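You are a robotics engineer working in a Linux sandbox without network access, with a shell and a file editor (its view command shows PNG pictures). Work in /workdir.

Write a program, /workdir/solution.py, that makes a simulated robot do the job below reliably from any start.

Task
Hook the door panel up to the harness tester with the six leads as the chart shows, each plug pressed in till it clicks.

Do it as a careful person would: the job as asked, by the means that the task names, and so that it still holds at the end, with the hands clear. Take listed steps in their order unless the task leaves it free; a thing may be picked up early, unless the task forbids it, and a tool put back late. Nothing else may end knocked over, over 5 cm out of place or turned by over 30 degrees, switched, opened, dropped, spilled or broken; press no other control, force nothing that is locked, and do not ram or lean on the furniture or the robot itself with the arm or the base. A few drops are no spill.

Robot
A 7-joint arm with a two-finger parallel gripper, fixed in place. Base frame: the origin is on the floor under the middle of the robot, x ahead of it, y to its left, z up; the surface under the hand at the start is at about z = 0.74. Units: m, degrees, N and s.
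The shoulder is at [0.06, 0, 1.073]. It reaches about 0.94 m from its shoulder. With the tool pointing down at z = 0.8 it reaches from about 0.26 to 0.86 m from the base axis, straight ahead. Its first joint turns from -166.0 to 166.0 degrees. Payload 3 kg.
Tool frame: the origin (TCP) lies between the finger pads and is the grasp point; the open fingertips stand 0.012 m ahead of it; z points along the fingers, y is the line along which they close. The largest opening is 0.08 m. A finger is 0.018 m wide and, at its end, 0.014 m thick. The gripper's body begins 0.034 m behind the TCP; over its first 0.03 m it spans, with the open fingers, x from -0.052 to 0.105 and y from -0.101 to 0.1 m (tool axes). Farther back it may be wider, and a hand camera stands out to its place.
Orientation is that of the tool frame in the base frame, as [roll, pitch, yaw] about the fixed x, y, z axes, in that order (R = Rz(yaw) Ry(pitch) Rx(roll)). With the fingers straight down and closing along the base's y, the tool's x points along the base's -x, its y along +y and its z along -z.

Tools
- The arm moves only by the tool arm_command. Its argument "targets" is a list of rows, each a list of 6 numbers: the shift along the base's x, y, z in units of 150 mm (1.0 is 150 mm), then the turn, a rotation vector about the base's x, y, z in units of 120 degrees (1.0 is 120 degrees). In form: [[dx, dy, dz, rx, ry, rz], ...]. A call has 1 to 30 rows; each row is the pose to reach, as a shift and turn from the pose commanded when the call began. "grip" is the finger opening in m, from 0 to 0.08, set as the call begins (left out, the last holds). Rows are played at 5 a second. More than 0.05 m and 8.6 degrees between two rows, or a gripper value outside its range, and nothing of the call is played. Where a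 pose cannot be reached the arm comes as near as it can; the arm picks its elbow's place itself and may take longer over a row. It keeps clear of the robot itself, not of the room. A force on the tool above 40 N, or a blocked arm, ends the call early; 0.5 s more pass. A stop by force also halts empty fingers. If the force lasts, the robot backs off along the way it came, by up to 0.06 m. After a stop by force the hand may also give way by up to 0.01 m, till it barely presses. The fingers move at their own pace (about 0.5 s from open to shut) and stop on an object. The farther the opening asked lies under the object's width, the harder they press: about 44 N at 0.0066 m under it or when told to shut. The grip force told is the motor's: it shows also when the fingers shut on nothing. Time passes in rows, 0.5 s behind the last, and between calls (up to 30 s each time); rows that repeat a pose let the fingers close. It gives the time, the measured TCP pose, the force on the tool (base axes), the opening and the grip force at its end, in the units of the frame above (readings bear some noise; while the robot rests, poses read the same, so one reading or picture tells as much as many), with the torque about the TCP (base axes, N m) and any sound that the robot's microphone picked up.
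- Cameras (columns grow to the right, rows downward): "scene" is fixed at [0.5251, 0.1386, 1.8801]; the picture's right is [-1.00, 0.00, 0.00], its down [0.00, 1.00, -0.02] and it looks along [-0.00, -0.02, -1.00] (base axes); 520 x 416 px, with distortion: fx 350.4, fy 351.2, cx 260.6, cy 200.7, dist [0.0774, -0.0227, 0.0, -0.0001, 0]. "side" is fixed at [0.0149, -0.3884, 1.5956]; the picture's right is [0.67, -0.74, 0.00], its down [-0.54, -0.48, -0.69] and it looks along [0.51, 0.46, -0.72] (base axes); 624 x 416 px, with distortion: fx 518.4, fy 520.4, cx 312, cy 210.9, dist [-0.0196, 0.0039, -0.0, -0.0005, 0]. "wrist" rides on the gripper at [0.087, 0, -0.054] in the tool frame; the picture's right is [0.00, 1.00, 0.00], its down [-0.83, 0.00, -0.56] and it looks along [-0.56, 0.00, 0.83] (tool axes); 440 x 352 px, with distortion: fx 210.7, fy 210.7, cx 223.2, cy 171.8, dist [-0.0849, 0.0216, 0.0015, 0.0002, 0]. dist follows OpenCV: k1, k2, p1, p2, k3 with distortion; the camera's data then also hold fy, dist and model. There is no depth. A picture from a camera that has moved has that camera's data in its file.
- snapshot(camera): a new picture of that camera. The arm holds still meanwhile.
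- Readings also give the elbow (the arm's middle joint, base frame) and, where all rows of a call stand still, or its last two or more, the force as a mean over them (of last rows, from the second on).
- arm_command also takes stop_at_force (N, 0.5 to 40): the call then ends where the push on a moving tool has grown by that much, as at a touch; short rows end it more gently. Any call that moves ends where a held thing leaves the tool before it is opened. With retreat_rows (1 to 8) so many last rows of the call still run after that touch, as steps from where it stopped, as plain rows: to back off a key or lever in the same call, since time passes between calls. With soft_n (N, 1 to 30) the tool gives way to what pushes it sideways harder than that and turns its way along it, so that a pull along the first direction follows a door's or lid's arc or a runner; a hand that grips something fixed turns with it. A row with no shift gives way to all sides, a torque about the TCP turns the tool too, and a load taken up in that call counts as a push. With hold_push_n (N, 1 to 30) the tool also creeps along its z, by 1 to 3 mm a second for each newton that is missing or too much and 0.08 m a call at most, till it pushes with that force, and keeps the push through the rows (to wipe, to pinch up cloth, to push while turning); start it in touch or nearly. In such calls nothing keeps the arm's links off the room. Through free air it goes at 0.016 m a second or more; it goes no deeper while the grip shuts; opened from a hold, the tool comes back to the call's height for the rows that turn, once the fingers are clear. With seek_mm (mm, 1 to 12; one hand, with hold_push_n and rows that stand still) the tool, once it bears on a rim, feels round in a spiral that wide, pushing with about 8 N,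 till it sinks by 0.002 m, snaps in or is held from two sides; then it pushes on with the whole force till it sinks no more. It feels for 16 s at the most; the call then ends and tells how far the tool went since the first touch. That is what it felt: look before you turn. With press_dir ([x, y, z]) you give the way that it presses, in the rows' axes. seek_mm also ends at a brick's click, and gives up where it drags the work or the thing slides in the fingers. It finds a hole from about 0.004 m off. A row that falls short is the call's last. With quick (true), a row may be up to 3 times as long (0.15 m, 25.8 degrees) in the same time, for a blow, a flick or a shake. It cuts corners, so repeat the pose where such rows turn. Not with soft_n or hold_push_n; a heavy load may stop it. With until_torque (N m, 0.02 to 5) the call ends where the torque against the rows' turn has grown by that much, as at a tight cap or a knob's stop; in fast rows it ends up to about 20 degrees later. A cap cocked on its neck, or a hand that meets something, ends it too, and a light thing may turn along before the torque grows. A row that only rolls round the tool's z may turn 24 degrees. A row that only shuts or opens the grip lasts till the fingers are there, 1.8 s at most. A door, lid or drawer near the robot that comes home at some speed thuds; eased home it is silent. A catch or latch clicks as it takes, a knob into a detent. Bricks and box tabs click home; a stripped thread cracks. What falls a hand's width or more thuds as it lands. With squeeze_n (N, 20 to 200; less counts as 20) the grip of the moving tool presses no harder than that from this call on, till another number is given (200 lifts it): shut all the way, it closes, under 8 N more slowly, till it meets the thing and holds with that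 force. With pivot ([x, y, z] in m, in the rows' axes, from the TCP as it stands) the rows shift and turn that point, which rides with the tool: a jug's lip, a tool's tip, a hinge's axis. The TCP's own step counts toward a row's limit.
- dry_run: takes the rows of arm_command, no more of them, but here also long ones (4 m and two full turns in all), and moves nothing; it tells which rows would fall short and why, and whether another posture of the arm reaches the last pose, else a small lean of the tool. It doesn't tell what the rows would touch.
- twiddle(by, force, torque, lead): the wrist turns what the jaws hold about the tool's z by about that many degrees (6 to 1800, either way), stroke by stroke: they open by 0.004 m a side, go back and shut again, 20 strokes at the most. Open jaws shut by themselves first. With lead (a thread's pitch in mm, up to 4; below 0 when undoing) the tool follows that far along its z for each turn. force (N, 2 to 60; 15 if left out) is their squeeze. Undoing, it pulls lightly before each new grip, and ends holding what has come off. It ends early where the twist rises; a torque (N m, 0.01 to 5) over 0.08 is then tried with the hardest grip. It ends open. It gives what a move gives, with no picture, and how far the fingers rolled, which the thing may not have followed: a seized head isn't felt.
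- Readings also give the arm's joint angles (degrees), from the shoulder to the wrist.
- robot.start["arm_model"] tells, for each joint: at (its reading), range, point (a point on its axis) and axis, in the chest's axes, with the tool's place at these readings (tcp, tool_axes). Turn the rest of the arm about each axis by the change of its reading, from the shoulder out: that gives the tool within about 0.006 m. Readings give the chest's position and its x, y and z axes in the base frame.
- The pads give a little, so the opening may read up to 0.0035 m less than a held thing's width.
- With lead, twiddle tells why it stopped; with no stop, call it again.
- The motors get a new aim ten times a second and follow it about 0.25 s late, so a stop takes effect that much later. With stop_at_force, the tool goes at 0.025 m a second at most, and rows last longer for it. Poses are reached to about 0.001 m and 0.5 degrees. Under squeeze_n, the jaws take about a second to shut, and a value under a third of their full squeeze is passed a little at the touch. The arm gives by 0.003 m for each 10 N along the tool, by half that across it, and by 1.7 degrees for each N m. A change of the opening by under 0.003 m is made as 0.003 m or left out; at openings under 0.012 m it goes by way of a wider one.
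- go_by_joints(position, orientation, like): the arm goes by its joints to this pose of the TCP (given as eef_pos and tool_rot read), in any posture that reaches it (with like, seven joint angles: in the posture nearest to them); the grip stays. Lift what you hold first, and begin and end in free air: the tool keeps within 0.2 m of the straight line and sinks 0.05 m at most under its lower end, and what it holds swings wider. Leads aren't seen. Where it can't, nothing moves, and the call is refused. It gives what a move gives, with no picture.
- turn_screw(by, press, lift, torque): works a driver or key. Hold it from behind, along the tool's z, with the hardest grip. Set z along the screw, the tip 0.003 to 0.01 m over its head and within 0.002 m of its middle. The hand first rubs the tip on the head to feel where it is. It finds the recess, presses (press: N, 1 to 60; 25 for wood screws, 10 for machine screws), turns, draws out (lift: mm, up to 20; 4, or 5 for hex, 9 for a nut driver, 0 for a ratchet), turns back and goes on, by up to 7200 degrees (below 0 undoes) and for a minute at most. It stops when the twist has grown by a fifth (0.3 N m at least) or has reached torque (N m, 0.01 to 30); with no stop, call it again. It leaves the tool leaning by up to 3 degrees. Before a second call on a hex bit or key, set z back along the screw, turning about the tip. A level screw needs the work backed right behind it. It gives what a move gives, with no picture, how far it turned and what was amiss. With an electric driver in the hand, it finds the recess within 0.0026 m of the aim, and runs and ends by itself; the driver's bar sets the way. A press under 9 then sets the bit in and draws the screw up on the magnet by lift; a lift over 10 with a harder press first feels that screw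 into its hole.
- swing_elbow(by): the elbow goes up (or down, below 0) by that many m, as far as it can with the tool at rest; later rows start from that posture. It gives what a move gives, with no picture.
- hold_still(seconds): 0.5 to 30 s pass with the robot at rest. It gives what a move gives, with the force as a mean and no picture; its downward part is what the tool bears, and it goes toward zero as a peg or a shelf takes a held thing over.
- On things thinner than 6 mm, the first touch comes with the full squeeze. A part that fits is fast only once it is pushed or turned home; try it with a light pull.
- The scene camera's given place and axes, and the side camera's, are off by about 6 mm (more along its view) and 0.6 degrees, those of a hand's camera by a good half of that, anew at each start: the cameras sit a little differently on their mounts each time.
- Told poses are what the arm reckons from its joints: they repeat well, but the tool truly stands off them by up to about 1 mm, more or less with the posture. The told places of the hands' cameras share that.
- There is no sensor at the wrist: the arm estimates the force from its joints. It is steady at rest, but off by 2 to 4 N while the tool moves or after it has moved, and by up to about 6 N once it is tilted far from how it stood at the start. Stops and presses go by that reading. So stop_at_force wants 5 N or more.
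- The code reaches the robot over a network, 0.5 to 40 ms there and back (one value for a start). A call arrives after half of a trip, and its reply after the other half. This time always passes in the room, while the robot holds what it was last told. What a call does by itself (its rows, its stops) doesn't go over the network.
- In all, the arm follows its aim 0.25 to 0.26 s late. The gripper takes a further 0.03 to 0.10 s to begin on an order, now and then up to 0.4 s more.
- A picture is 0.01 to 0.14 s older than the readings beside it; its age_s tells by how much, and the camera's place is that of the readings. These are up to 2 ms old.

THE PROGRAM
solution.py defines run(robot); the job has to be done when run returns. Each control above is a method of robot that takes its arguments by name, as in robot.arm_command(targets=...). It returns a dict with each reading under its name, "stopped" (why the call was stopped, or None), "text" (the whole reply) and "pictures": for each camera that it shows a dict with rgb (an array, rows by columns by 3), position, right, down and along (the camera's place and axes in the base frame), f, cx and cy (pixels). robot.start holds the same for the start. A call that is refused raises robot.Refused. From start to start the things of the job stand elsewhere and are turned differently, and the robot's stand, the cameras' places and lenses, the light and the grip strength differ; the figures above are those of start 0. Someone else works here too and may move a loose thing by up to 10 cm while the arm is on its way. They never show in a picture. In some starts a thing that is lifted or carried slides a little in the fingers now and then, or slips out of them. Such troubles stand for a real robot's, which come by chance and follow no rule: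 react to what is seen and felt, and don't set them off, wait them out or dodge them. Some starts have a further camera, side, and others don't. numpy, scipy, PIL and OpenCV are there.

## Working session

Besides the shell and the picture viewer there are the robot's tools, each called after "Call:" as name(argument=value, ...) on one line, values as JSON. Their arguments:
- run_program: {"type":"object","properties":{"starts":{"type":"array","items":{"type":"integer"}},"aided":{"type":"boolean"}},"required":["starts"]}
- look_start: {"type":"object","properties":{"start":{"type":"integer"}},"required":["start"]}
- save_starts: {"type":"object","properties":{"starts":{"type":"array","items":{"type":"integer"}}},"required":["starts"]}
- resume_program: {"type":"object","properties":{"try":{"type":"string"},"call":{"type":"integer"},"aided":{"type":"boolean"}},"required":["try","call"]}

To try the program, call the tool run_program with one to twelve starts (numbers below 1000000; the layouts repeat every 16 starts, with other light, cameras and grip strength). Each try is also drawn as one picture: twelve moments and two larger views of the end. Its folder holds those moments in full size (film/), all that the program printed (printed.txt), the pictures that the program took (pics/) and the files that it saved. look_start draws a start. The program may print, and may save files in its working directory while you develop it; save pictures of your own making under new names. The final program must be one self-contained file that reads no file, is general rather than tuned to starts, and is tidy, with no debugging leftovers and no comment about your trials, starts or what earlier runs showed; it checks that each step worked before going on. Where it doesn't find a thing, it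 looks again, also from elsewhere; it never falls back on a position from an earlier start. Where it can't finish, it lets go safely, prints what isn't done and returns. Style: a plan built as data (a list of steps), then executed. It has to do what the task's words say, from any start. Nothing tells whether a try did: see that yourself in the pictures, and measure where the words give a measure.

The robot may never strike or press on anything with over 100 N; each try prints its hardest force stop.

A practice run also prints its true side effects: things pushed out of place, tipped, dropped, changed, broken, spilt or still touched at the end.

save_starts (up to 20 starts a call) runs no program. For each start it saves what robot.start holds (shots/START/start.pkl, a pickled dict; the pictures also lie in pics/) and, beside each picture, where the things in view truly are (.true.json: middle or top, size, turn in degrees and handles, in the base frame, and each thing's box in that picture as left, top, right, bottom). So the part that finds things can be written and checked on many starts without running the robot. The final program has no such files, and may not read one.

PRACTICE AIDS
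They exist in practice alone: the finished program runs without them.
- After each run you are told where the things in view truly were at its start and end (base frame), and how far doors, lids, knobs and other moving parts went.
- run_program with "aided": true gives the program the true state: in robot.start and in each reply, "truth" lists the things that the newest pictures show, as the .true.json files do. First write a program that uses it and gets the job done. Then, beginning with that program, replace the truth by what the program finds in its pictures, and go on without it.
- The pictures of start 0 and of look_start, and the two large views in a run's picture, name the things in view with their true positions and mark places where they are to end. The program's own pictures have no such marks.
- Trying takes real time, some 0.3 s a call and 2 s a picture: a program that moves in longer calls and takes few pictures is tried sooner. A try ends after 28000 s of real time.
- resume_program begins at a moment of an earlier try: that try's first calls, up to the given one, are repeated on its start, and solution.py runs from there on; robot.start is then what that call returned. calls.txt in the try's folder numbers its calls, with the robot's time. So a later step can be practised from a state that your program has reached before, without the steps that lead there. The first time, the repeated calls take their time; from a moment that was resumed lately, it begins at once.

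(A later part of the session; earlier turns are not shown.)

View /workdir/v/show.png

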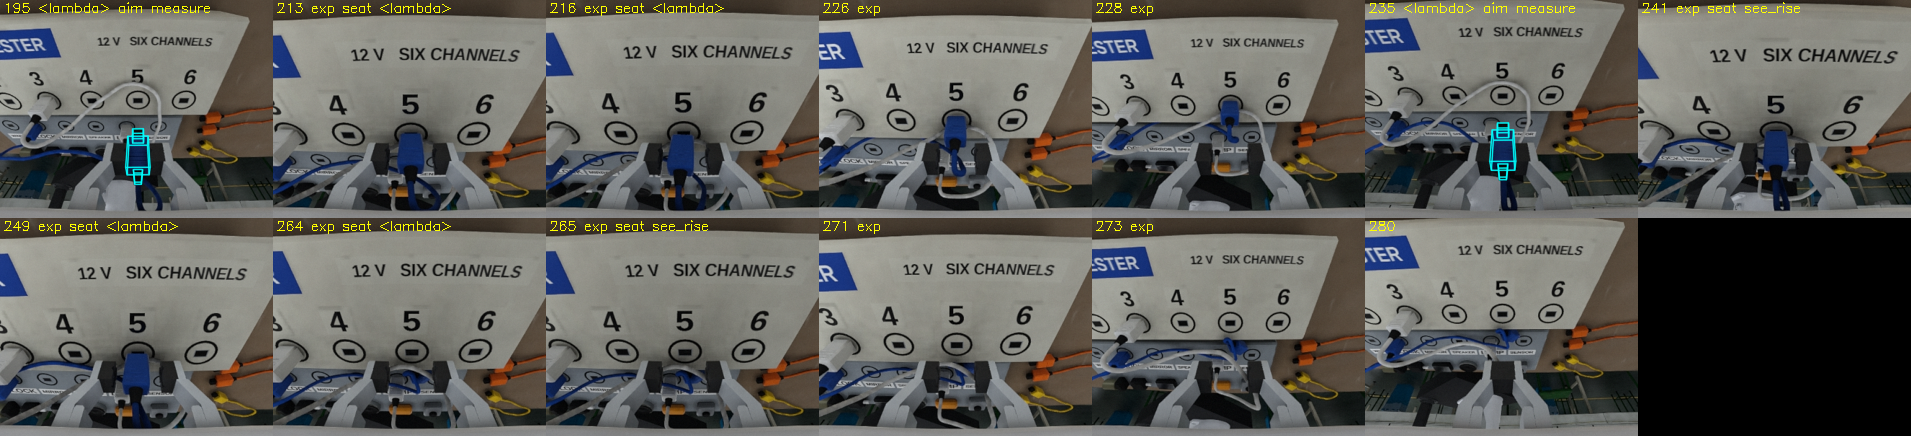

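```bash
cd /workdir && ls src && wc -l src/* && cat src/g_job.py
```

```text
a_base.py
b_arm.py
c_boxes.py
d_chart.py
e_plugs.py
e_z_hold.py
f_bench.py
g_job.py
h_plan.py
z_dev.py
zz_run.py
   199 src/a_base.py
   157 src/b_arm.py
   114 src/c_boxes.py
    83 src/d_chart.py
   224 src/e_plugs.py
   107 src/e_z_hold.py
   147 src/f_bench.py
   708 src/g_job.py
    53 src/h_plan.py
   122 src/z_dev.py
    16 src/zz_run.py
  1930 total


# ---------------------------------------------------------------- the job

CRUISE_Z = TABLE_Z + 0.26           # the tool passes over the plugged leads at this height
SNAG_Z = TABLE_Z + 0.19             # below this the hand can be caught in them
HANG_Z = TABLE_Z + CABLE + 0.05     # a lead hangs clear of the table from this height
HANG_OFF = 0.05                     # and this far behind the held plug
UPRIGHT = 4.0                       # a plug is stood up to this angle from the fingers' line
SLANT = 30.0                        # and can be plugged in up to this one
LIGHT_GRIP, FIRM_GRIP = 20, 200
SOFT_PUSH, LIGHT_PUSH, FIRM_PUSH = 9, 12, 28
FINGERTIP = 0.013                   # ahead of the tool's origin
COMB = 0.034                        # with this opening the fingers pass a plug and a cable beside it
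PROUD = 0.0013                      # a plug that stands higher than this is not home
THICKEST = 0.0042                   # one that stands on a cable is lower than this


def cheapest(options, extra):
    """The best of some (cost, thing), where extra(thing) is a further cost that is slow to find."""
    best = (np.inf, None)
    for cost, thing in sorted(options, key=lambda option: option[0]):
        if cost >= best[0]:
            break
        best = min(best, (cost + extra(thing), thing), key=lambda option: option[0])
    return best[1]


def backed(pose, by):
    """A tool pose drawn back along its fingers."""
    return pose @ frame(Z * -by)


def is_plug(opening):
    return THICK - 0.002 < opening < WIDE + 0.0012


class Job:
    """The robot's actions, and what it has learnt about the bench."""

    def __init__(self, robot):
        self.robot, self.arm = robot, Arm(robot)
        self.bench = self.balance = self.wiring = None
        self.lead = self.hold = None                            # the colour in work, and its plug in the fingers
        self.last_seen = {}                                     # colour -> where a loose plug lay
        self.views = []                                         # the newest pair of views
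        self.attempt = 0                                        # how often the present step has failed
        self.tried = []                                         # the grasps tried on a plug as it lies now
        self.entries = collections.Counter()                    # how often a plug has been brought to a socket
        self.unsure = set()                                     # the sockets where one may be standing loose

    # ------------------------------------------------------------ moving and looking

    def move(self, *goals, **options):
        """A move through free air."""
        why = self.arm.go(*goals, **options)
        if why:
            raise Trouble(f"the arm stopped: {why}")
        if np.linalg.norm(self.arm.position - goals[-1][:3, 3]) > 0.006:
            raise Trouble("the arm fell short")

    def travel(self, goal, **options):
        """Up, across and down to the goal with an empty hand."""
        start = self.arm.pose
        floor = max(start[2, 3], goal[2, 3])
        for z in (floor, max(floor, CRUISE_Z), max(floor, CRUISE_Z + 0.1)):
            above = self.arm.across(start, goal, z, 0.035)
            if not self.bench or all(self.bench.is_free(pose, 0.015) for pose in above[1:]):
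                break
        self.move(*above, goal, goal, **options)

    def park(self):
        """Take the hand high above the bench, with the arm in its plain posture."""
        azimuth = heading(self.bench.top[:3, 3] if self.bench else self.arm.position)
        home = hand(turn(Z, azimuth) @ (0.56, 0, TABLE_Z + 0.41), azimuth)
        try:
            self.travel(home)
        except Trouble:
            if self.arm.state["stopped"] or not self.arm.twisted:
                raise
        if self.arm.twisted:
            self.arm.untwist(home)

    def snap(self):
        """A picture from the hand; it also keeps the boxes' places up to date."""
        picture = self.arm.snap()
        for box in self.bench.boxes:
            follow(picture, box)
        return picture

    def view(self):
        view = View(self.snap(), self.balance)
        self.bench.mask(view)
        pose, half = self.arm.pose, self.arm.opening / 2
        view.blank(apply(pose, block((-0.03, -0.1, -0.05), (0.027, 0.1, -0.033))), [view.open])
        for side in (-1, 1):
            finger = taper(-0.034, (0.012, 0.014), 0.013, (0.010, 0.008)) + Y * (half + 0.0075)
            finger[0::2, 1] += 0.006
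            view.blank(apply(pose, finger * (1, side, 1)), [view.open])
        return view

    def look_at(self, target, distance, turned=0, tilt=15):
        """Two views of a place on the table, from points well apart."""
        options = []
        for facing, less, further in itertools.product((0, -40, 40, 80, -80), range(0, tilt + 16, 15),
                                                       (0, 0.04, 0.08, 0.14)):
            centre = self.arm.viewpoint(target, distance + further, heading(target) + facing, tilt - less)
            pair = [shifted(centre, centre[:3, 1] * side * 0.3 * distance) for side in (-1, 1)]
            options.append((abs(facing - turned) / 80 + less / 40 + further * 12, pair))

        def extra(pair):
            free = all(self.bench.is_free(pose, 0.02) for pose in pair)
            return sum(map(self.arm.strain, pair)) if free else np.inf

        pair = cheapest(options, extra)
        if pair is None:
            raise Trouble("there is no place to look from")
        self.views = []
        for pose in sorted(pair, key=lambda pose: np.linalg.norm(pose[:3, 3] - self.arm.position)):
            self.travel(pose, grip=0.08)
            self.views.append(self.view())
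        self.bench.note_litter(self.views)

    # ------------------------------------------------------------ getting to know the bench

    def rough_boxes(self):
        """Find both boxes: where the fixed cameras show a row of sockets, else all round."""
        places = [(box.place[:3], box.away) for data in self.robot.start["pictures"].values()
                  for score, box, _ in socket_rows(Picture(data), "tester")[:2] if score > 0.7]
        places = places[:2] + [(apply(frame(Z * TABLE_Z, turn(Z, a)), X * 0.58), a) for a in (0, 40, -40, 75, -75)]
        for place, away in places[self.attempt:]:
            self.travel(self.arm.viewpoint(place, 0.36, away, 15), grip=0.08)
            picture = self.arm.snap()
            boxes = find_boxes(picture)
            if boxes:
                return picture, boxes
        raise Trouble("the tester and the panel were not found")

    def survey(self):
        """Measure the boxes, the hand camera's mounting and the chart's place; read the chart."""
        overview, (tester, panel) = self.rough_boxes()
        gap, pictures = (tester.place[:3] + panel.place[:3]) / 2, [overview]
        for along, facing, tilt in ((0, 165, 12), (-0.03, 80, 0), (0, 0, 0), (0.03, -65, 22)):
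            self.travel(self.arm.viewpoint(gap + tester.pose[:3, 0] * along, 0.21, tester.away + facing, tilt))
            pictures.append(self.arm.snap())
        self.travel(self.arm.viewpoint(apply(panel.pose, Y * -0.03), 0.2, panel.away, 20))
        labels = self.arm.snap()
        pictures.append(labels)
        self.arm.correction = adjust(pictures, (tester, panel))
        for box in (tester, panel):
            prints = np.ma.masked_invalid([top_print(picture, box) for picture in pictures])
            box.face = np.float32(np.ma.median(prints, 0).filled(0))
        paper = labels.sample(labels.rgb, plane_points(panel.pose, np.arange(-0.16, 0.16, 0.001),
                                                       np.arange(-0.04, -0.027, 0.001))).reshape(-1, 3)
        white = paper[paper.sum(1) > np.percentile(paper.sum(1), 70)].mean(0)
        self.balance = white.mean() / white
        for along in (0, -0.1, 0.1):
            self.travel(self.arm.viewpoint(apply(tester.pose, (along, 0.23, 0.1)), 0.34, tester.away, -25))
            try:
                sheet = self.arm.snap()
                chart = find_chart(sheet, tester)
                self.wiring = read_chart(sheet, chart, labels, panel)
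                self.bench = Bench(tester, panel, chart)
                return
            except Trouble as trouble:
                print(f"{trouble}; looking from elsewhere")
        raise Trouble("the chart could not be read")

    def loose_plugs(self, colour, around, reach):
        """The unplugged plugs of this colour in the newest views."""
        seated = [box.sockets[index] + Z * LONG / 2 for box, index in self.bench.sockets_of(colour)]
        plugs = [pose for _, pose in find_plugs(self.views, colour, around, reach)
                 if all(np.linalg.norm(pose[:3, 3] - place) > 0.025 for place in seated)][:2 - len(seated)]
        if plugs:
            self.last_seen[colour] = np.mean([pose[:3, 3] for pose in plugs
                                              if np.linalg.norm((pose - plugs[0])[:3, 3]) < 0.12], 0)
        return plugs

    def scan_table(self):
        """Note where the leads lie."""
        for side in (1, -1):
            place = apply(self.bench.top, (0.3 * side, 0.07, 0))
            self.look_at(place, 0.36)
            for colour, _, _ in self.wiring:
                if colour not in self.last_seen:
                    self.loose_plugs(colour, place, 0.27)

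    def locate(self):
        """Look for the lead's loose plugs: where they were, then all over the table."""
        places = [apply(self.bench.top, (x, y, 0)) for x, y in
                  ((-0.3, 0.07), (0.3, 0.07), (0, 0.03), (-0.45, 0), (0.45, 0), (-0.25, 0.2), (0.25, 0.2))]
        if self.lead in self.last_seen:
            places.sort(key=lambda place: np.linalg.norm(place - self.last_seen[self.lead]))
            places.insert(0, None)
        turned = (0, 40, -40, 80)[self.attempt % 4]
        for place in places:
            try:
                if place is not None:
                    self.look_at(place, 0.36, turned)
                    if not self.loose_plugs(self.lead, place, 0.27):
                        continue
                for _ in range(2):
                    place = self.last_seen[self.lead]
                    self.look_at(place, 0.23, turned)
                    plugs = self.loose_plugs(self.lead, place, 0.15)
                    if not plugs or np.linalg.norm(self.last_seen[self.lead] - place) < 0.06:
                        break
                if plugs:
                    return plugs
            except Trouble as trouble:
                print(f"{trouble}; looking from elsewhere")
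        raise Trouble(f"no loose {self.lead} plug was found")

    # ------------------------------------------------------------ picking a plug up

    def set_on(self, pose, opening, floor, clutter):
        """A grasp raised until the fingers clear the floor, and its cost by what lies there or failed there."""
        fingers = apply(pose, finger_points(opening))
        rise = max(floor - fingers[:, 2].min(), 0)
        pose, fingers = shifted(pose, Z * rise), fingers + Z * rise
        low = fingers[fingers[:, 2] < floor + 0.014][None]
        crowd = np.min([picture.sample(mask, low) for picture, mask in clutter], 0).sum() if low.size else 0
        again = sum(np.exp(-np.linalg.norm((pose - other)[:3, 3]) / 0.02 - np.linalg.norm((pose - other)[:3, :3]))
                    for other in self.tried)
        return pose, crowd / 8 + rise * 60 + 1.5 * again

    def awkwardness(self, pose, opening):
        """The cost of coming down to a grasp, by the room and the strain; infinite where it cannot be done."""
        room = min(self.bench.room(backed(pose, by), opening) for by in (0.003, 0.05))
        if room < 0.003:
            return np.inf
        return max(0.01 - room, 0) * 50 + max(self.arm.strain(pose), self.arm.strain(backed(pose, 0.05)))

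    def grasps(self, plug, narrow_cost):
        """Ways to take a plug, as (cost, (tool pose, hold, opening, plug))."""
        clutter = [(view.picture, view.clutter()) for view in self.views]
        floor = self.bench.floor(plug[:3, 3]) + 0.002
        for wide, flip, angle, roll, skew in itertools.product(
                (True, False), (0, 180), range(-90, 91, 10), (0, -12, 12, -22, 22, -34, 34), (0, -14, 14)):
            hold = Hold((0.002 * np.sign(angle), 0, 0.004) + turn(Y, angle)[:, 2] * 0.003, angle, wide)
            pose = (plug @ frame(rotation=turn(Z, flip + roll)) @ inverse(hold.pose)
                    @ frame(rotation=turn(Z, skew)))
            lean = angle_between(pose[:3, 2], -Z)
            if lean > 42:
                continue
            opening = hold.width + 0.009 + 0.0002 * abs(roll) + 0.0004 * abs(skew)
            pose, cost = self.set_on(pose, opening, floor, clutter)
            hold.middle = apply(inverse(pose), plug[:3, 3]) * (1, 0, 1)
            cost += (max(abs(angle) - 15, 0) / 50 + (abs(roll) / 20) ** 2 + abs(skew) / 14 + lean / 150
                     + 1.2 * (angle < 0) + narrow_cost * (not wide) + 250 * max(hold.middle[2] - 0.0135, 0))
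            if hold.middle[2] < 0.0175:
                yield cost, (pose, hold, opening, plug)

    def best_grasp(self, plugs, box, index):
        """The best way to take one of the plugs for this socket, or None where the hand has no room."""
        narrow = self.insertion(Hold((-0.005, 0, 0.012), UPRIGHT + 6, False), box, index, box.place[:3])
        options = [option for plug in plugs for option in self.grasps(plug, 4.0 * (narrow is None))]
        return cheapest(options, lambda grasp: self.awkwardness(grasp[0], grasp[2]))

    def come_round(self, pose, hold, opening):
        """Bring the open fingers round a plug: from above or, if something lies beside it, along its length."""
        above = backed(pose, 0.025)
        self.move(above)
        if self.arm.touch(pose):
            return
        for way in np.array((-0.03, 0.03)) * hold.side:
            aside = unit(pose[:3, 0] * (1, 1, 0)) * way
            if self.awkwardness(shifted(pose, aside), opening) < np.inf:
                self.move(backed(self.arm.pose, 0.015), shifted(above, aside), step=0.015)
                if self.arm.touch(shifted(pose, aside)) and self.arm.touch(pose):
                    return
        raise Trouble("something was in the way")

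    def pick(self, grasp, plugs):
        pose, hold, opening, plug = grasp
        self.tried.append(pose)
        for x, y, _ in apply(inverse(pose), [other[:3, 3] for other in plugs]):
            if abs(x) < 0.025 and 0.02 < abs(y) < opening / 2 + 0.025:
< truncated lines 303-453 >
... > 0), abs(swing) / 90 - abs(tilt) / 60
            if topple:
                facing, tilt, cost = nose + swing, -self.hold.angle, abs(abs(swing) - 90) / 30
            options.append((cost, hand(place + Z * (0.05 + 0.011 * topple), facing, tilt) @ frame(-self.hold.middle)))
        goal = cheapest(options, lambda pose: self.awkwardness(shifted(pose, Z * -0.035), 0.03))
        if goal is None:
            goal = hand(place + Z * 0.06, heading(place))
        if sockets:
            self.carry(goal, CRUISE_Z)
        else:
            self.lay_tail(place + self.bench.outward(place) * 0.14, goal)
        self.last_seen[self.lead], self.tried = place, []
        self.arm.touch(shifted(goal, Z * -0.035))
        if topple:
            self.release()
            way = self.arm.pose[:3, 1] * -np.sign(self.arm.pose[:3, 1] @ turn(Z, nose)[:, 0])
            self.arm.touch(shifted(self.arm.pose, way * 0.025))

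    def release(self):
        """Open the fingers a little."""
        if self.arm.opening < WIDE + 0.003 or self.hold:
            self.arm.play([self.arm.pose], grip=max(self.arm.opening, THICK) + 0.012)
        self.hold = None

    def let_go(self):
        """Open the fingers and raise the hand upright, turning it free of any cable that it catches."""
        self.release()
        clear, facing = backed(self.arm.pose, 0.035), self.arm.parts(self.arm.pose)[1]
        for swing, force in ((0, 8), (45, 8), (-45, 8), (0, 25)):
            if self.arm.position[2] > SNAG_Z - 0.01:
                break
            high = self.arm.at_height(hand(clear[:3, 3], facing + swing), max(clear[2, 3], SNAG_Z))
            self.arm.touch(*[clear] * int(self.arm.position[2] < clear[2, 3]), high, force=force)
        if self.arm.position[2] < CRUISE_Z:
            self.arm.go(self.arm.at_height(self.arm.pose, CRUISE_Z))

    def recover(self):
        """Get the hand empty and clear after a step that failed."""
        self.arm.ease()
        if self.hold and self.arm.opening > 0.0008:
            try:
                self.put_down()
            except Trouble as trouble:
                print(f"while putting the lead down: {trouble}")
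        if self.hold and self.tried:
            self.last_seen[self.lead], self.tried = np.r_[self.arm.position[:2], TABLE_Z], []
        self.let_go()
        if self.arm.twisted:
            self.park()

    # ------------------------------------------------------------ plugging in

    def insertion(self, hold, box, index, toward):
        """The tool pose with the plug's tip at the socket's mouth, or None where there is no room."""
        options, near = [], np.linalg.norm(self.arm.position - box.sockets[index]) < 0.11
        for facing in box.away + np.array((0, 180) if hold.wide else (90, -90)):
            pose = hand(box.sockets[index], facing, -hold.angle) @ frame(-hold.tip)
            if abs(hold.angle) < SLANT and self.bench.room(shifted(pose, -Z * 0.005), hold.width) > 0:
                tail = turn(Z, facing)[:, 0] * hold.side
                swing = abs(self.arm.parts(pose)[1] - self.arm.parts(self.arm.pose)[1])
                options.append((swing / (30 if near else 250) - 0.3 * tail @ unit(toward - pose[:3, 3]), pose))
        return cheapest(options, self.entanglement)

    def entanglement(self, pose):
        """The cost of a pose at a socket: the arm's strain, and more if the camera is among plugged leads."""
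        camera = (pose @ self.arm.told_mount)[:3, 3]
        among = any(np.linalg.norm((box.sockets[index] - camera)[:2]) < 0.06 for box, index in self.bench.seated)
        return self.arm.strain(pose) + 1.0 * among

    def fetch(self, box, index):
        """Take a loose plug of the lead, stand it up and bring it over the socket."""
        plugs = self.locate()
        grasp = None if self.tried and self.attempt % 3 == 2 else self.best_grasp(plugs, box, index)
        if grasp is None:
            self.pinch(plugs[0])
            raise Trouble("the plug has to be laid elsewhere first")
        self.pick(grasp, plugs)
        toward = self.slack_side(box, index)
        for enough in (SLANT - 10, SLANT - 3, SLANT - 3):
            if abs(self.hold.angle) > enough:
                self.stand_up()
        pose = self.insertion(self.hold, box, index, toward)
        if pose is None or self.hold.overlap < 5:
            raise Trouble("held like this, the plug cannot go into its socket")
        if self.bench.sockets_of(self.lead):
            self.carry(shifted(pose, Z * 0.045), CRUISE_Z - 0.02)
        else:
            self.last_seen[self.lead] = toward
            self.lay_tail(toward + unit(toward - box.sockets[index]) * (0.02, 0.02, 0), shifted(pose, Z * 0.045))

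    def slack_side(self, box, index):
        """Where the lead runs to from this socket: its plugged end, or a resting place for its loose one."""
        anchor = self.bench.anchor(self.lead)
        return self.bench.tail_place(box, index, [self.lead])[1] if anchor is None else anchor

    def aim(self, box, index):
        """From above the socket: the tool pose at its mouth, and the side on which a cable lies across it, if any."""
        for _ in range(3):
            picture = self.measure()
            pose = self.insertion(self.hold, box, index, self.slack_side(box, index))
            if pose is None:
                raise Trouble("the plug has turned in the fingers")
            if np.linalg.norm((pose - self.arm.pose)[:2, 3]) < 0.015:
                offset = socket_offset(picture, box, index)
                return shifted(pose, offset), cable_side(picture, box.sockets[index] + offset)
            self.carry(shifted(pose, Z * 0.045), self.arm.position[2] + 0.04)
        raise Trouble("the socket or the plug does not stay put")

    def enter(self, box, index):
        """From above the socket: feel for the hole and press the plug in, gently if it is held by its edge.
        A cable in the way is pushed aside with the plug; returns the side on which it then lies."""
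        firm = self.hold.overlap > 35
        self.arm.play([self.arm.pose] * 2, grip=0.0, squeeze_n=FIRM_GRIP if firm else LIGHT_GRIP)
        self.entries[box, index] += 1
        for again in range(3):
            pose, cable = self.aim(box, index)
            if again or self.entries[box, index] > 1:
                cable = turn(Z, 110 * (again + self.entries[box, index] - 1)) @ (X if cable is None else cable)
            start = shifted(pose, Z * 0.0012 - (0 if cable is None else cable * 0.016))
            self.move(shifted(start, Z * 0.034), shifted(start, Z * 0.019), step=0.015)
            self.unsure.add((box, index))
            self.arm.clicked = False
            self.arm.touch(start)
            if cable is not None:
                self.arm.touch(shifted(pose, Z * 0.0012))
            self.arm.press(FIRM_PUSH if firm else LIGHT_PUSH, seek_mm=4)
            if self.arm.clicked:
                return cable
            tip = apply(self.arm.pose, self.hold.tip) - box.sockets[index]
            if tip[2] < -0.0035 and np.linalg.norm(tip[:2]) < 0.0035:
                return cable
            self.arm.ease()
            self.arm.go(shifted(self.arm.pose, Z * 0.015), step=0.01)
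            self.move(shifted(pose, Z * 0.045), step=0.015)
        raise Trouble("the plug did not go into its socket")

    def over(self, box, index, height):
        """The upright tool pose nearest the present one that is square to a socket, its fingertips this high."""
        facing = box.away + 90 * np.round((self.arm.parts(self.arm.pose)[1] - box.away) / 90)
        return hand(box.sockets[index] + Z * (height + FINGERTIP), facing)

    def see_rise(self, box, index):
        """How high the plug between the open fingers is seen to stand on its socket, or None if it does not show."""
        picture, seat = self.snap(), self.over(box, index, LONG / 2 - FINGERTIP)
        wide = abs(seat[:3, 1] @ box.pose[:3, 0]) > 0.7
        match, rise = fit_rise(picture, shifted(seat, socket_offset(picture, box, index)), self.lead, self.balance, wide)
        return rise if match > 0.2 else None

    def feel_rise(self, box, index):
        """Come down lightly on the shoulders of a plug in this socket; how high it stands, or None for no plug."""
        if self.arm.touch(self.over(box, index, LONG - 0.008), step=0.001, force=5):
            return None
        return self.arm.position[2] - self.over(box, index, LONG)[2, 3]

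    def thumb(self, box, index):
        """Press on the shoulders of a plug that stands in this socket; how high it stands then, or None for no plug."""
        self.move(self.over(box, index, LONG + 0.013), step=0.01)
        self.arm.play([self.arm.pose] * 2, grip=0.0095)
        rise = self.feel_rise(box, index)
        for presses in range(4):
            if rise is None or rise < PROUD and (presses or self.arm.clicked):
                break
            self.arm.press(FIRM_PUSH, rows=8)
            self.arm.ease()
            self.move(shifted(self.arm.pose, Z * 0.004))
            rise = self.feel_rise(box, index)
        self.move(shifted(self.arm.pose, Z * 0.004))
        self.release()
        return rise

    def loosen(self, box, index):
        """Raise the plug in this socket just enough to pinch nothing."""
        pose, pops = self.over(box, index, 0.011), self.arm.pops
        if not self.arm.touch(pose):
            raise Trouble("something was in the way")
        self.arm.play([pose], grip=0.0, squeeze_n=FIRM_GRIP)
        start = self.arm.position[2]
        for _ in range(10):
            if self.arm.position[2] - start < 0.0013:
                self.arm.play([shifted(self.arm.pose, Z * 0.001)] * 2)
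        if self.arm.position[2] - start > 0.003:
            self.arm.press(SOFT_PUSH, seek_mm=2)
        self.arm.ease()
        self.arm.clicked &= self.arm.pops == pops
        self.arm.pops = pops
        self.arm.play([self.arm.pose], grip=COMB)

    def comb(self, box, index, side):
        """Sweep a cable from under that side of a raised plug with the fingertips, and inch the plug down
        while they hold the cable off."""
        low = self.over(box, index, 0.0012)
        ahead = low[:3, 0] * np.copysign(1, low[:3, 0] @ side)
        start = next((pose for pose in (shifted(low, ahead * -by) for by in (0.036, 0.028, 0.02))
                      if self.bench.room(pose, COMB) > 0.001), low)
        if self.arm.touch(shifted(start, Z * 0.015), start, shifted(low, ahead * 0.006), force=7):
            for opening in (WIDE + 0.005, WIDE + 0.005, COMB):
                self.arm.go(shifted(low, ahead * 0.006 + Z * 0.0012))
                self.arm.play([self.arm.pose], grip=0.0, squeeze_n=FIRM_GRIP)
                self.arm.touch(shifted(self.arm.pose, Z * -0.012), step=0.0015, force=FIRM_PUSH - 4)
                self.arm.play([self.arm.pose], grip=opening)
        self.arm.touch(shifted(self.arm.pose, Z * 0.013), self.over(box, index, 0.014))

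    def seat(self, box, index):
        """From above the socket: get the held plug right home with no cable pinched, and let go of it;
        returns as `thumb` does."""
        cable = self.enter(box, index)
        self.release()
        rise = self.see_rise(box, index) if self.arm.clicked else None
        if cable is not None and (rise is None or rise > 0.7 * PROUD):
            self.loosen(box, index)
            self.comb(box, index, cable)
            rise = self.see_rise(box, index) if self.arm.clicked else None
        return self.thumb(box, index) if rise is None or rise > PROUD else rise

    def revisit(self, box, index):
        """Come over a socket with an empty hand and press on the plug there; returns as `thumb` does."""
        self.look_at(box.sockets[index], 0.3)
        pose = cheapest([(0, hand(box.sockets[index] + Z * 0.06, box.away + turned)) for turned in (0, 180)],
                        self.entanglement)
        if pose is None:
            raise Trouble("the socket is out of reach")
        self.travel(pose, grip=0.03)
        return self.thumb(box, index)

    def draw_out(self, box, index):
        """Take hold of the plug that stands in this socket and lift it out."""
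        hold, pops = Hold((-0.002, 0, 0.009), UPRIGHT + 6, True), self.arm.pops
        pose = self.insertion(hold, box, index, self.slack_side(box, index))
        if pose is None or not self.arm.touch(shifted(pose, Z * 0.015), shifted(pose, Z * -0.007)):
            raise Trouble("something was in the way")
        self.arm.play([self.arm.pose], grip=0.0, squeeze_n=FIRM_GRIP)
        self.hold = hold
        self.move(shifted(pose, Z * 0.01), shifted(pose, Z * 0.045), step=0.005)
        self.arm.pops = pops

    def is_home(self, box, index, rise):
        """Whether a plug that stands this high is in. Once it has been in several times, its click will do."""
        return rise is not None and rise < (THICKEST if self.arm.clicked and self.entries[box, index] > 2 else PROUD)

    def plug_in(self, colour, box, index):
        """Get a plug of this lead into the socket, pressed right home."""
        self.lead, rise = colour, None
        self.arm.clicked &= self.attempt > 0
        if self.arm.twisted:
            self.park()
        if (box, index) in self.unsure:
            rise = self.revisit(box, index)
            if rise is None:
                self.unsure.remove((box, index))
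                self.let_go()
        if not self.is_home(box, index, rise):
            (self.fetch if rise is None else self.draw_out)(box, index)
            if not self.is_home(box, index, self.seat(box, index)):
                raise Trouble("the plug has not gone home")
        self.bench.seated[box, index] = colour
        self.bench.litter.pop(colour, None)
        self.let_go()

    def inspect(self):
        """Look over the sockets, and feel them if more plugs were heard to come out than are seen missing."""
        middle = (self.bench.tester.place[:3] + self.bench.panel.place[:3]) / 2
        for side in (-1, 1):
            self.look_at(middle + self.bench.top[:3, 0] * 0.08 * side, 0.27)
            for box, index in list(self.bench.seated):
                if SOCKET_X[index] * side > 0 and is_empty(self.views, self.bench.seated[box, index], box.sockets[index]):
                    self.note_loose(box, index)
        if self.arm.pops > 0:
            for box, index in list(self.bench.seated):
                self.arm.clicked = False
                rise = self.revisit(box, index)
                self.let_go()
                if rise is None or rise > PROUD and not self.arm.clicked and self.entries[box, index] < 3:
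                    self.note_loose(box, index)
        self.arm.pops = 0

    def note_loose(self, box, index):
        colour = self.bench.seated.pop((box, index))
        print(f"the {colour} plug has come out of {box.name} socket {index + 1}")
        self.last_seen[colour] = box.sockets[index]
        self.arm.pops -= 1
```

```bash
cd /workdir && cat src/h_plan.py src/z_dev.py src/zz_run.py; cat build.sh ns.sh nn.sh
```

```text
# ---------------------------------------------------------------- the plan

Step = collections.namedtuple("Step", "name action arguments tries")
PATIENCE = 2400                     # s; after this a step that fails is not begun again


def plugging_steps(job):
    """A step for each empty socket. Inner and short leads go first, and each lead's outer socket,
    so that a loose end never has to lie across plugs that are in."""
    leads = []
    for colour, tester_socket, panel_socket in job.wiring:
        ends = sorted([(job.bench.panel, panel_socket), (job.bench.tester, tester_socket)],
                      key=lambda end: -abs(end[1] - 2.5))
        leads.append((abs(ends[0][1] - 2.5), abs(tester_socket - panel_socket), colour, ends))
    return [Step(f"{colour} lead into {box.name} socket {index + 1}", job.plug_in, (colour, box, index), 8)
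            for _, _, colour, ends in sorted(leads, key=lambda lead: lead[:2])
            for box, index in ends if (box, index) not in job.bench.seated]


def succeeds(job, name, action, *arguments):
    try:
        action(*arguments)
    except (Trouble, job.robot.Refused) as trouble:
        print(f"{name}: {trouble}")
        return False
    return True


def execute(job, plan):
    """Do the steps in turn; one that fails is begun afresh with an empty hand."""
    for step in plan:
        job.tried = []
        for job.attempt in range(step.tries):
            if succeeds(job, step.name, step.action, *step.arguments):
                break
            succeeds(job, "get the hand clear", job.recover)
            if job.arm.state["clock"] > PATIENCE:
                return


def run(robot):
    job = Job(robot)
    execute(job, [Step("survey the bench", job.survey, (), 3)])
    if job.bench:
        execute(job, [Step("look for the leads", job.scan_table, (), 2)])
        for _ in range(3):
            if plugging_steps(job):
                execute(job, plugging_steps(job) + [Step("check the sockets", job.inspect, (), 2)])
    execute(job, [Step("park the hand", job.park, (), 2)])
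    undone = [step.name for step in plugging_steps(job)] if job.bench else ["all of the job"]
    print("Not done: " + "; ".join(undone) if undone else "All twelve plugs have clicked home.")


# ======== dev tail ========
import pickle, time, traceback
LOG = []
class Spy:
    def __init__(s, robot): s._r = robot; s.start = robot.start; s.n = 0; s.truth = None; s.job = None; s.clock = 0; s.Refused = robot.Refused
    def __getattr__(s, name):
        f = getattr(s._r, name)
        def call(**kw):
            r = f(**kw); s.n += 1; s.clock = r.get('clock', s.clock)
            if r.get('truth'): s.truth = r['truth']
            stack = [x.name for x in traceback.extract_stack()[:-1] if x.name not in ('call', 'wrapped', 'go', 'play', 'move', 'snap', 'view', 'run', '_run', 'execute', '<module>', '_run_code', '_run_module_as_main', 'plug_in', 'succeeds', 'dev_run', 'press')][-3:]
            if name in ('arm_command', 'swing_elbow', 'go_by_joints'):
                F = np.linalg.norm(r['contact_force'])
                LOG.append(dict(kind='move', n=s.n, name=name, kw={k: v for k, v in kw.items() if k != 'targets'}, rows=len(kw.get('targets', [])), stack=stack, r={k: v for k, v in r.items() if k not in ('pictures', 'truth', 'text')}))
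                if r['stopped'] or r.get('heard') or F > 9 or name == 'go_by_joints':
                    note('   call', s.n, '/'.join(stack), 'F', np.round(r['contact_force']).astype(int).tolist(), (r['stopped'] or '')[:70], r.get('heard', ''), np.round(np.array(r.get('the tool went since the first touch', [])) * 1000, 1).tolist())
            if name == 'snapshot':
                a = s.job.arm
                p = dict(r['pictures'][kw['camera']]); p['rgb'] = np.asarray(p['rgb'], np.uint8)
                LOG.append(dict(kind='pic', n=s.n, cam=kw['camera'], pic=p, truth=r.get('truth'), pose=a.pose, opening=a.state['opening'], stack=stack))
            return r
        return call
def note(*a):
    with open('notes.txt', 'a') as f: f.write(' '.join(str(x) for x in a) + '\n')
def print(*a): note('!!', *a)
def wrap_method(name, after, before=None):
    f = getattr(Job, name)
    def wrapped(self, *a, **k):
        if before: before(self, *a, **k)
        try: r = f(self, *a, **k)
        except (Trouble, self.robot.Refused): raise
        except Exception as e:
            note('!!!! BUG', traceback.format_exc()[-900:]); raise Trouble('bug')
        if after: after(self, r, *a, **k)
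        return r
    setattr(Job, name, wrapped)
def true_hold(job, colour):
    for t in job.robot.truth or []:
        if t['name'] == colour + ' plug':
            c = apply(inverse(job.arm.pose), t['centre'])
            if np.linalg.norm(c) < 0.035: return c, t.get('tilt')
_fit_hold = fit_hold
FITS = []
def fit_hold(*a):
    r = _fit_hold(*a); FITS.append((r[0], r[1], a[4])); return r
def after_measure(job, pic, *a, **k):
    h = job.hold; c = apply(h.pose, Z * 0.005); ax = job.arm.pose[:3, :3] @ h.pose[:3, 2]; m, f, g = FITS[-1]
    LOG.append(dict(kind='hold', n=job.robot.n, hold=(h.middle, h.angle, h.wide), guess=(g.middle, g.angle, g.wide), colour=job.lead))
    t = true_hold(job, job.lead)
    note('  hold@%d' % job.robot.n, '%s %.0f w%d ov%d' % (np.round(f.middle * 1000, 1).tolist(), f.angle, f.wide, f.overlap), 'guess %s %.0f' % (np.round(g.middle[[0, 2]] * 1000).tolist(), g.angle), 'match %.2f' % m, 'used' if h is f else 'KEPT',
         '| err %s tilt %.0f true %s' % (np.round((c - t[0]) * 1000, 1).tolist(), angle_between(ax, -Z), t[1]) if t else '')
wrap_method('measure', after_measure)
def after_grasp(job, r, plugs, *a, **k):
    LOG.append(dict(kind='plugs', n=job.robot.n, plugs=plugs, chosen=r and r[3], pose=r and r[0]))
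    if r is None: return note('  no grasp', [np.round((inverse(job.bench.top) @ p)[:3, 3], 3).tolist() for p in plugs])
    pose, hold, opening, plug = r; P = inverse(job.bench.top) @ plug
    c = apply(plug, Z * 0.005); err = [c - t['centre'] for t in job.robot.truth or [] if t['name'].endswith('plug') and np.linalg.norm(c - t['centre']) < 0.02]
    note('  grasp@%d' % job.robot.n, 'plug', np.round(P[:3, 3], 3).tolist(), 'r %.2f' % np.linalg.norm(plug[:2, 3]), 'head %.0f pitch %.0f xup %.2f' % (heading(P[:3, 2]), 90 - angle_between(plug[:3, 2], Z), abs(plug[2, 0])), '| ang %d w%d' % (hold.angle, hold.wide), 'lean %.0f open %.0f' % (angle_between(pose[:3, 2], -Z), opening * 1000), 'of', len(plugs), 'err', np.round(np.array(err[:1]) * 1000, 1).tolist())
wrap_method('best_grasp', after_grasp)
def dump_state(job, tag):
    b = job.bench
    LOG.append(dict(kind='state', n=job.robot.n, tag=tag, seated={(k[0].name, k[1]): v for k, v in b.seated.items()}, last_seen=dict(job.last_seen), litter={k: np.float16(v) for k, v in b.litter.items()}, places=[x.place.copy() for x in b.boxes]))
def before_plug(job, colour, box, index):
    dump_state(job, (colour, box.name, index))
    note('==', colour, box.name, index + 1, 'call', job.robot.n, 't %.0f' % job.robot.clock, 'q', np.round(job.arm.state['joint angles']).astype(int).tolist())
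wrap_method('plug_in', None, before_plug)
wrap_method('recover', None)
wrap_method('inspect', None)
wrap_method('put_down', lambda job, r: note('  put down at', np.round(apply(inverse(job.bench.top), job.last_seen[job.lead])[:2], 2).tolist(), 'call', job.robot.n))
wrap_method('pinch', lambda job, r, *a: note('  pinched', np.round(job.hold.middle, 3).tolist(), 'opening', job.arm.opening, 'call', job.robot.n))
def true_z(job, box, index):
    return [round((t['centre'][2] - (0.809 if box.name == 'tester' else 0.783)) * 1000) for t in job.robot.truth or [] if t['name'].endswith('plug') and np.linalg.norm(np.array(t['centre']) - box.sockets[index]) < 0.025]
_fit_rise = fit_rise
def fit_rise(picture, seat, colour, balance, wide):
    r = _fit_rise(picture, seat, colour, balance, wide); FITS.append(r); LOG.append(dict(kind='rise', seat=seat, colour=colour, wide=wide, fit=r)); return r
wrap_method('see_rise', lambda job, r, box, index: note('  looks@%d' % job.robot.n, r is not None and r < PROUD, 'match %.2f rise %.1f' % (FITS[-1][0], FITS[-1][1] * 1000), 'true', true_z(job, box, index)))
wrap_method('loosen', lambda job, r, box, index: (job.snap(), note('  loosened@%d' % job.robot.n, 'true', true_z(job, box, index))))
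wrap_method('feel_rise', lambda job, r, box, index: note('  felt@%d' % job.robot.n, r if r is None else round(r * 1000, 1)))
wrap_method('comb', lambda job, r, box, index, way: (job.snap(), note('  combed@%d' % job.robot.n, 'way %.0f' % wrap(heading(way) - box.away), 'true', true_z(job, box, index))))
wrap_method('aim', lambda job, r, box, index: r[1] is None or note('  cable@%d' % job.robot.n, '%.0f' % wrap(heading(r[1]) - box.away)))
wrap_method('draw_out', lambda job, r, box, index: note('  drawn out@%d' % job.robot.n))
BENCH0 = []
wrap_method('survey', lambda job, r: BENCH0.extend([job.bench.tester.place.copy(), job.bench.panel.place.copy(), job.bench.chart]))
wrap_method('scan_table', lambda job, r: note({k: np.round(apply(inverse(job.bench.top), v)[:2], 2).tolist() for k, v in job.last_seen.items()}))
def finish(job):
    b = job.bench
    pickle.dump(dict(log=LOG, corr=job.arm.correction, balance=job.balance, wiring=job.wiring, bench=BENCH0, faces=b and [x.face for x in b.boxes]), open('log.pkl', 'wb'))
def restore(job, rundir, call):
    D = pickle.load(open('/workdir/runs/%s/log.pkl' % rundir, 'rb'))
    job.arm.correction, job.balance, job.wiring = D['corr'], D['balance'], D['wiring']
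    BENCH0.extend(D['bench'])
    b = job.bench = Bench(Box('tester', *D['bench'][0]), Box('panel', *D['bench'][1]), D['bench'][2])
    e = [e for e in D['log'] if e['kind'] == 'state' and e['n'] <= call][-1]
    for box, face, place in zip(b.boxes, D['faces'], e['places']): box.face, box.place = face, place
    b.seated = {(getattr(b, k[0]), k[1]): v for k, v in e['seated'].items()}
    job.last_seen = dict(e['last_seen']); b.litter = {k: np.float32(v) for k, v in e['litter'].items()}
    job.robot.n = call
_run, _init = run, Job.__init__
def init(self, robot): _init(self, robot); robot.job = self
Job.__init__ = init
def dev_run(robot, body):
    spy = Spy(robot); t0 = time.process_time()
    try: body(spy)
    except Exception: note('!!!!', traceback.format_exc()[-1200:])
    job = spy.job
    try:
        for cam in robot.start['pictures']: job.arm.snap(cam)
    finally:
        note('END seated', len(job.bench.seated) if job.bench else 0, 't %.0f' % spy.clock, 'cpu %.0f' % (time.process_time() - t0))
        finish(job)
def resumed(robot, rundir, call):
    st = dict(robot.start); note('keys', list(st))
    if 'wrist' not in st.get('pictures', {}): st['pictures'] = robot._r.snapshot(camera='wrist')['pictures']
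    if 'arm_model' not in st:
        import os
        n = int(rundir.split('start')[1]); n = n if os.path.exists('/workdir/shots/%d' % n) else n % 16
        st['arm_model'] = pickle.load(open('/workdir/shots/%d/start.pkl' % n, 'rb'))['arm_model']
    robot.start = st
    job = Job(robot); restore(job, rundir, call)
    return job
def exp(robot):
    job = resumed(robot, '023_start22', 192); arm = job.arm
    D = pickle.load(open('/workdir/runs/023_start22/log.pkl', 'rb'))
    h = [e for e in D['log'] if e['kind'] == 'hold' and e['n'] <= 192][-1]
    job.lead, job.hold = 'blue', Hold(*h['hold'])
    box = job.bench.tester
    dump_state(job, ('blue', 'tester', 3))
    aim = job.aim
    for k, (index, way) in enumerate(((4, box.pose[:3, 1] * -2), (4, turn(Z, 40) @ box.pose[:3, 1] * -2.2), (4, turn(Z, -35) @ box.pose[:3, 1] * -2.2))):
        job.entries.clear()
        job.carry(shifted(job.insertion(job.hold, box, index, job.slack_side(box, index)), Z * 0.045), arm.position[2])
        job.aim = lambda b, i: (aim(b, i)[0], way)
        note('rise', job.seat(box, index)); job.snap()
        job.move(job.over(box, index, 0.06)); job.snap()
        job.move(shifted(arm.pose, Z * -0.03)); job.draw_out(box, index)
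def run(robot): dev_run(robot, exp)
#!/bin/bash
cd /workdir; cat src/[a-y]_*.py src/z_dev.py src/zz_run.py > solution.py; python -c "import ast;ast.parse(open('solution.py').read())" && python -m pyflakes solution.py 2>/dev/null | head
#!/bin/bash
# one line per step
./nn.sh $1 400 | python -c "
import sys,re
out=''
for l in sys.stdin:
    l=l.strip()
    if l.startswith('{'): continue
    m=re.match(r'== (\w+) (\w+) (\d) call (\d+) t (\d+)',l)
    if m: out+='\n%s%s%s@%s'%(m[1][0],m[2][0].upper(),m[3],m[4]); continue
    m=re.match(r'grasp@.*ang (-?\d+) w(\d) lean (\d+)',l)
    if m: out+=' g%s/%s/l%s'%(m[1],'nw'[int(m[2])],m[3]); continue
    m=re.match(r'hold@\d+ \[(.*?)\] (-?\d+) w\d ov(\d+).*match ([\d.]+) (\w+)',l)
    if m: out+=' h%s,ov%s%s'%(m[2],m[3],'' if m[5]=='used' else '?' if float(m[4])>0.26 else '!'); continue
    m=re.match(r'looks@\d+ (\w+) match ([\d.]+) rise ([-\d.]+) true(.*)',l)
    if m: out+=' L%s(%s,%s%s)'%(m[1][0],m[2],m[3],m[4].replace(' ','')); continue
    m=re.match(r'felt@\d+ (.*)',l)
    if m: out+=' f'+m[1]; continue
    m=re.match(r'call (\d+) (\S+) F \[.*?\] ?(.*)',l)
    if m:
        w=m[2].split('/'); r=m[3]
        if 'untwist' in w: out+=' U'
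        elif w[-1]=='enter' and 'SANK' in r: out+=' SNAP' if 'snap' in r else ' sank'
        elif w[-1] in('thumb','ease') and r in ('','snap'): out+=' snap' if r else ''
        elif 'TOUCH' in r: out+=' T:'+w[-2]
        else: out+=' [%s %s %s]'%(m[1],'/'.join(w[-2:]),r[:55])
        continue
    m=re.match(r'!! \w+ lead into \w+ socket \d: (.*)',l)
    if m: out+=' !!'+m[1][:50]; continue
    out+=' | '+l[:110]
print(out.strip())
"
#!/bin/bash
# compact notes
grep -v "feel_rise/touch F.*the force on the tool changed" runs/$1/notes.txt | sed -e 's/stopped in row [0-9]*: //' -e 's/it sank and bears again, or is held from two sides;/SANK/' -e 's/the force on the tool changed by as much as was aske/TOUCH/' -e 's/ \[\]$//' -e 's/  */ /g' -e 's/, /,/g' | cut -c1-${2:-130}
```

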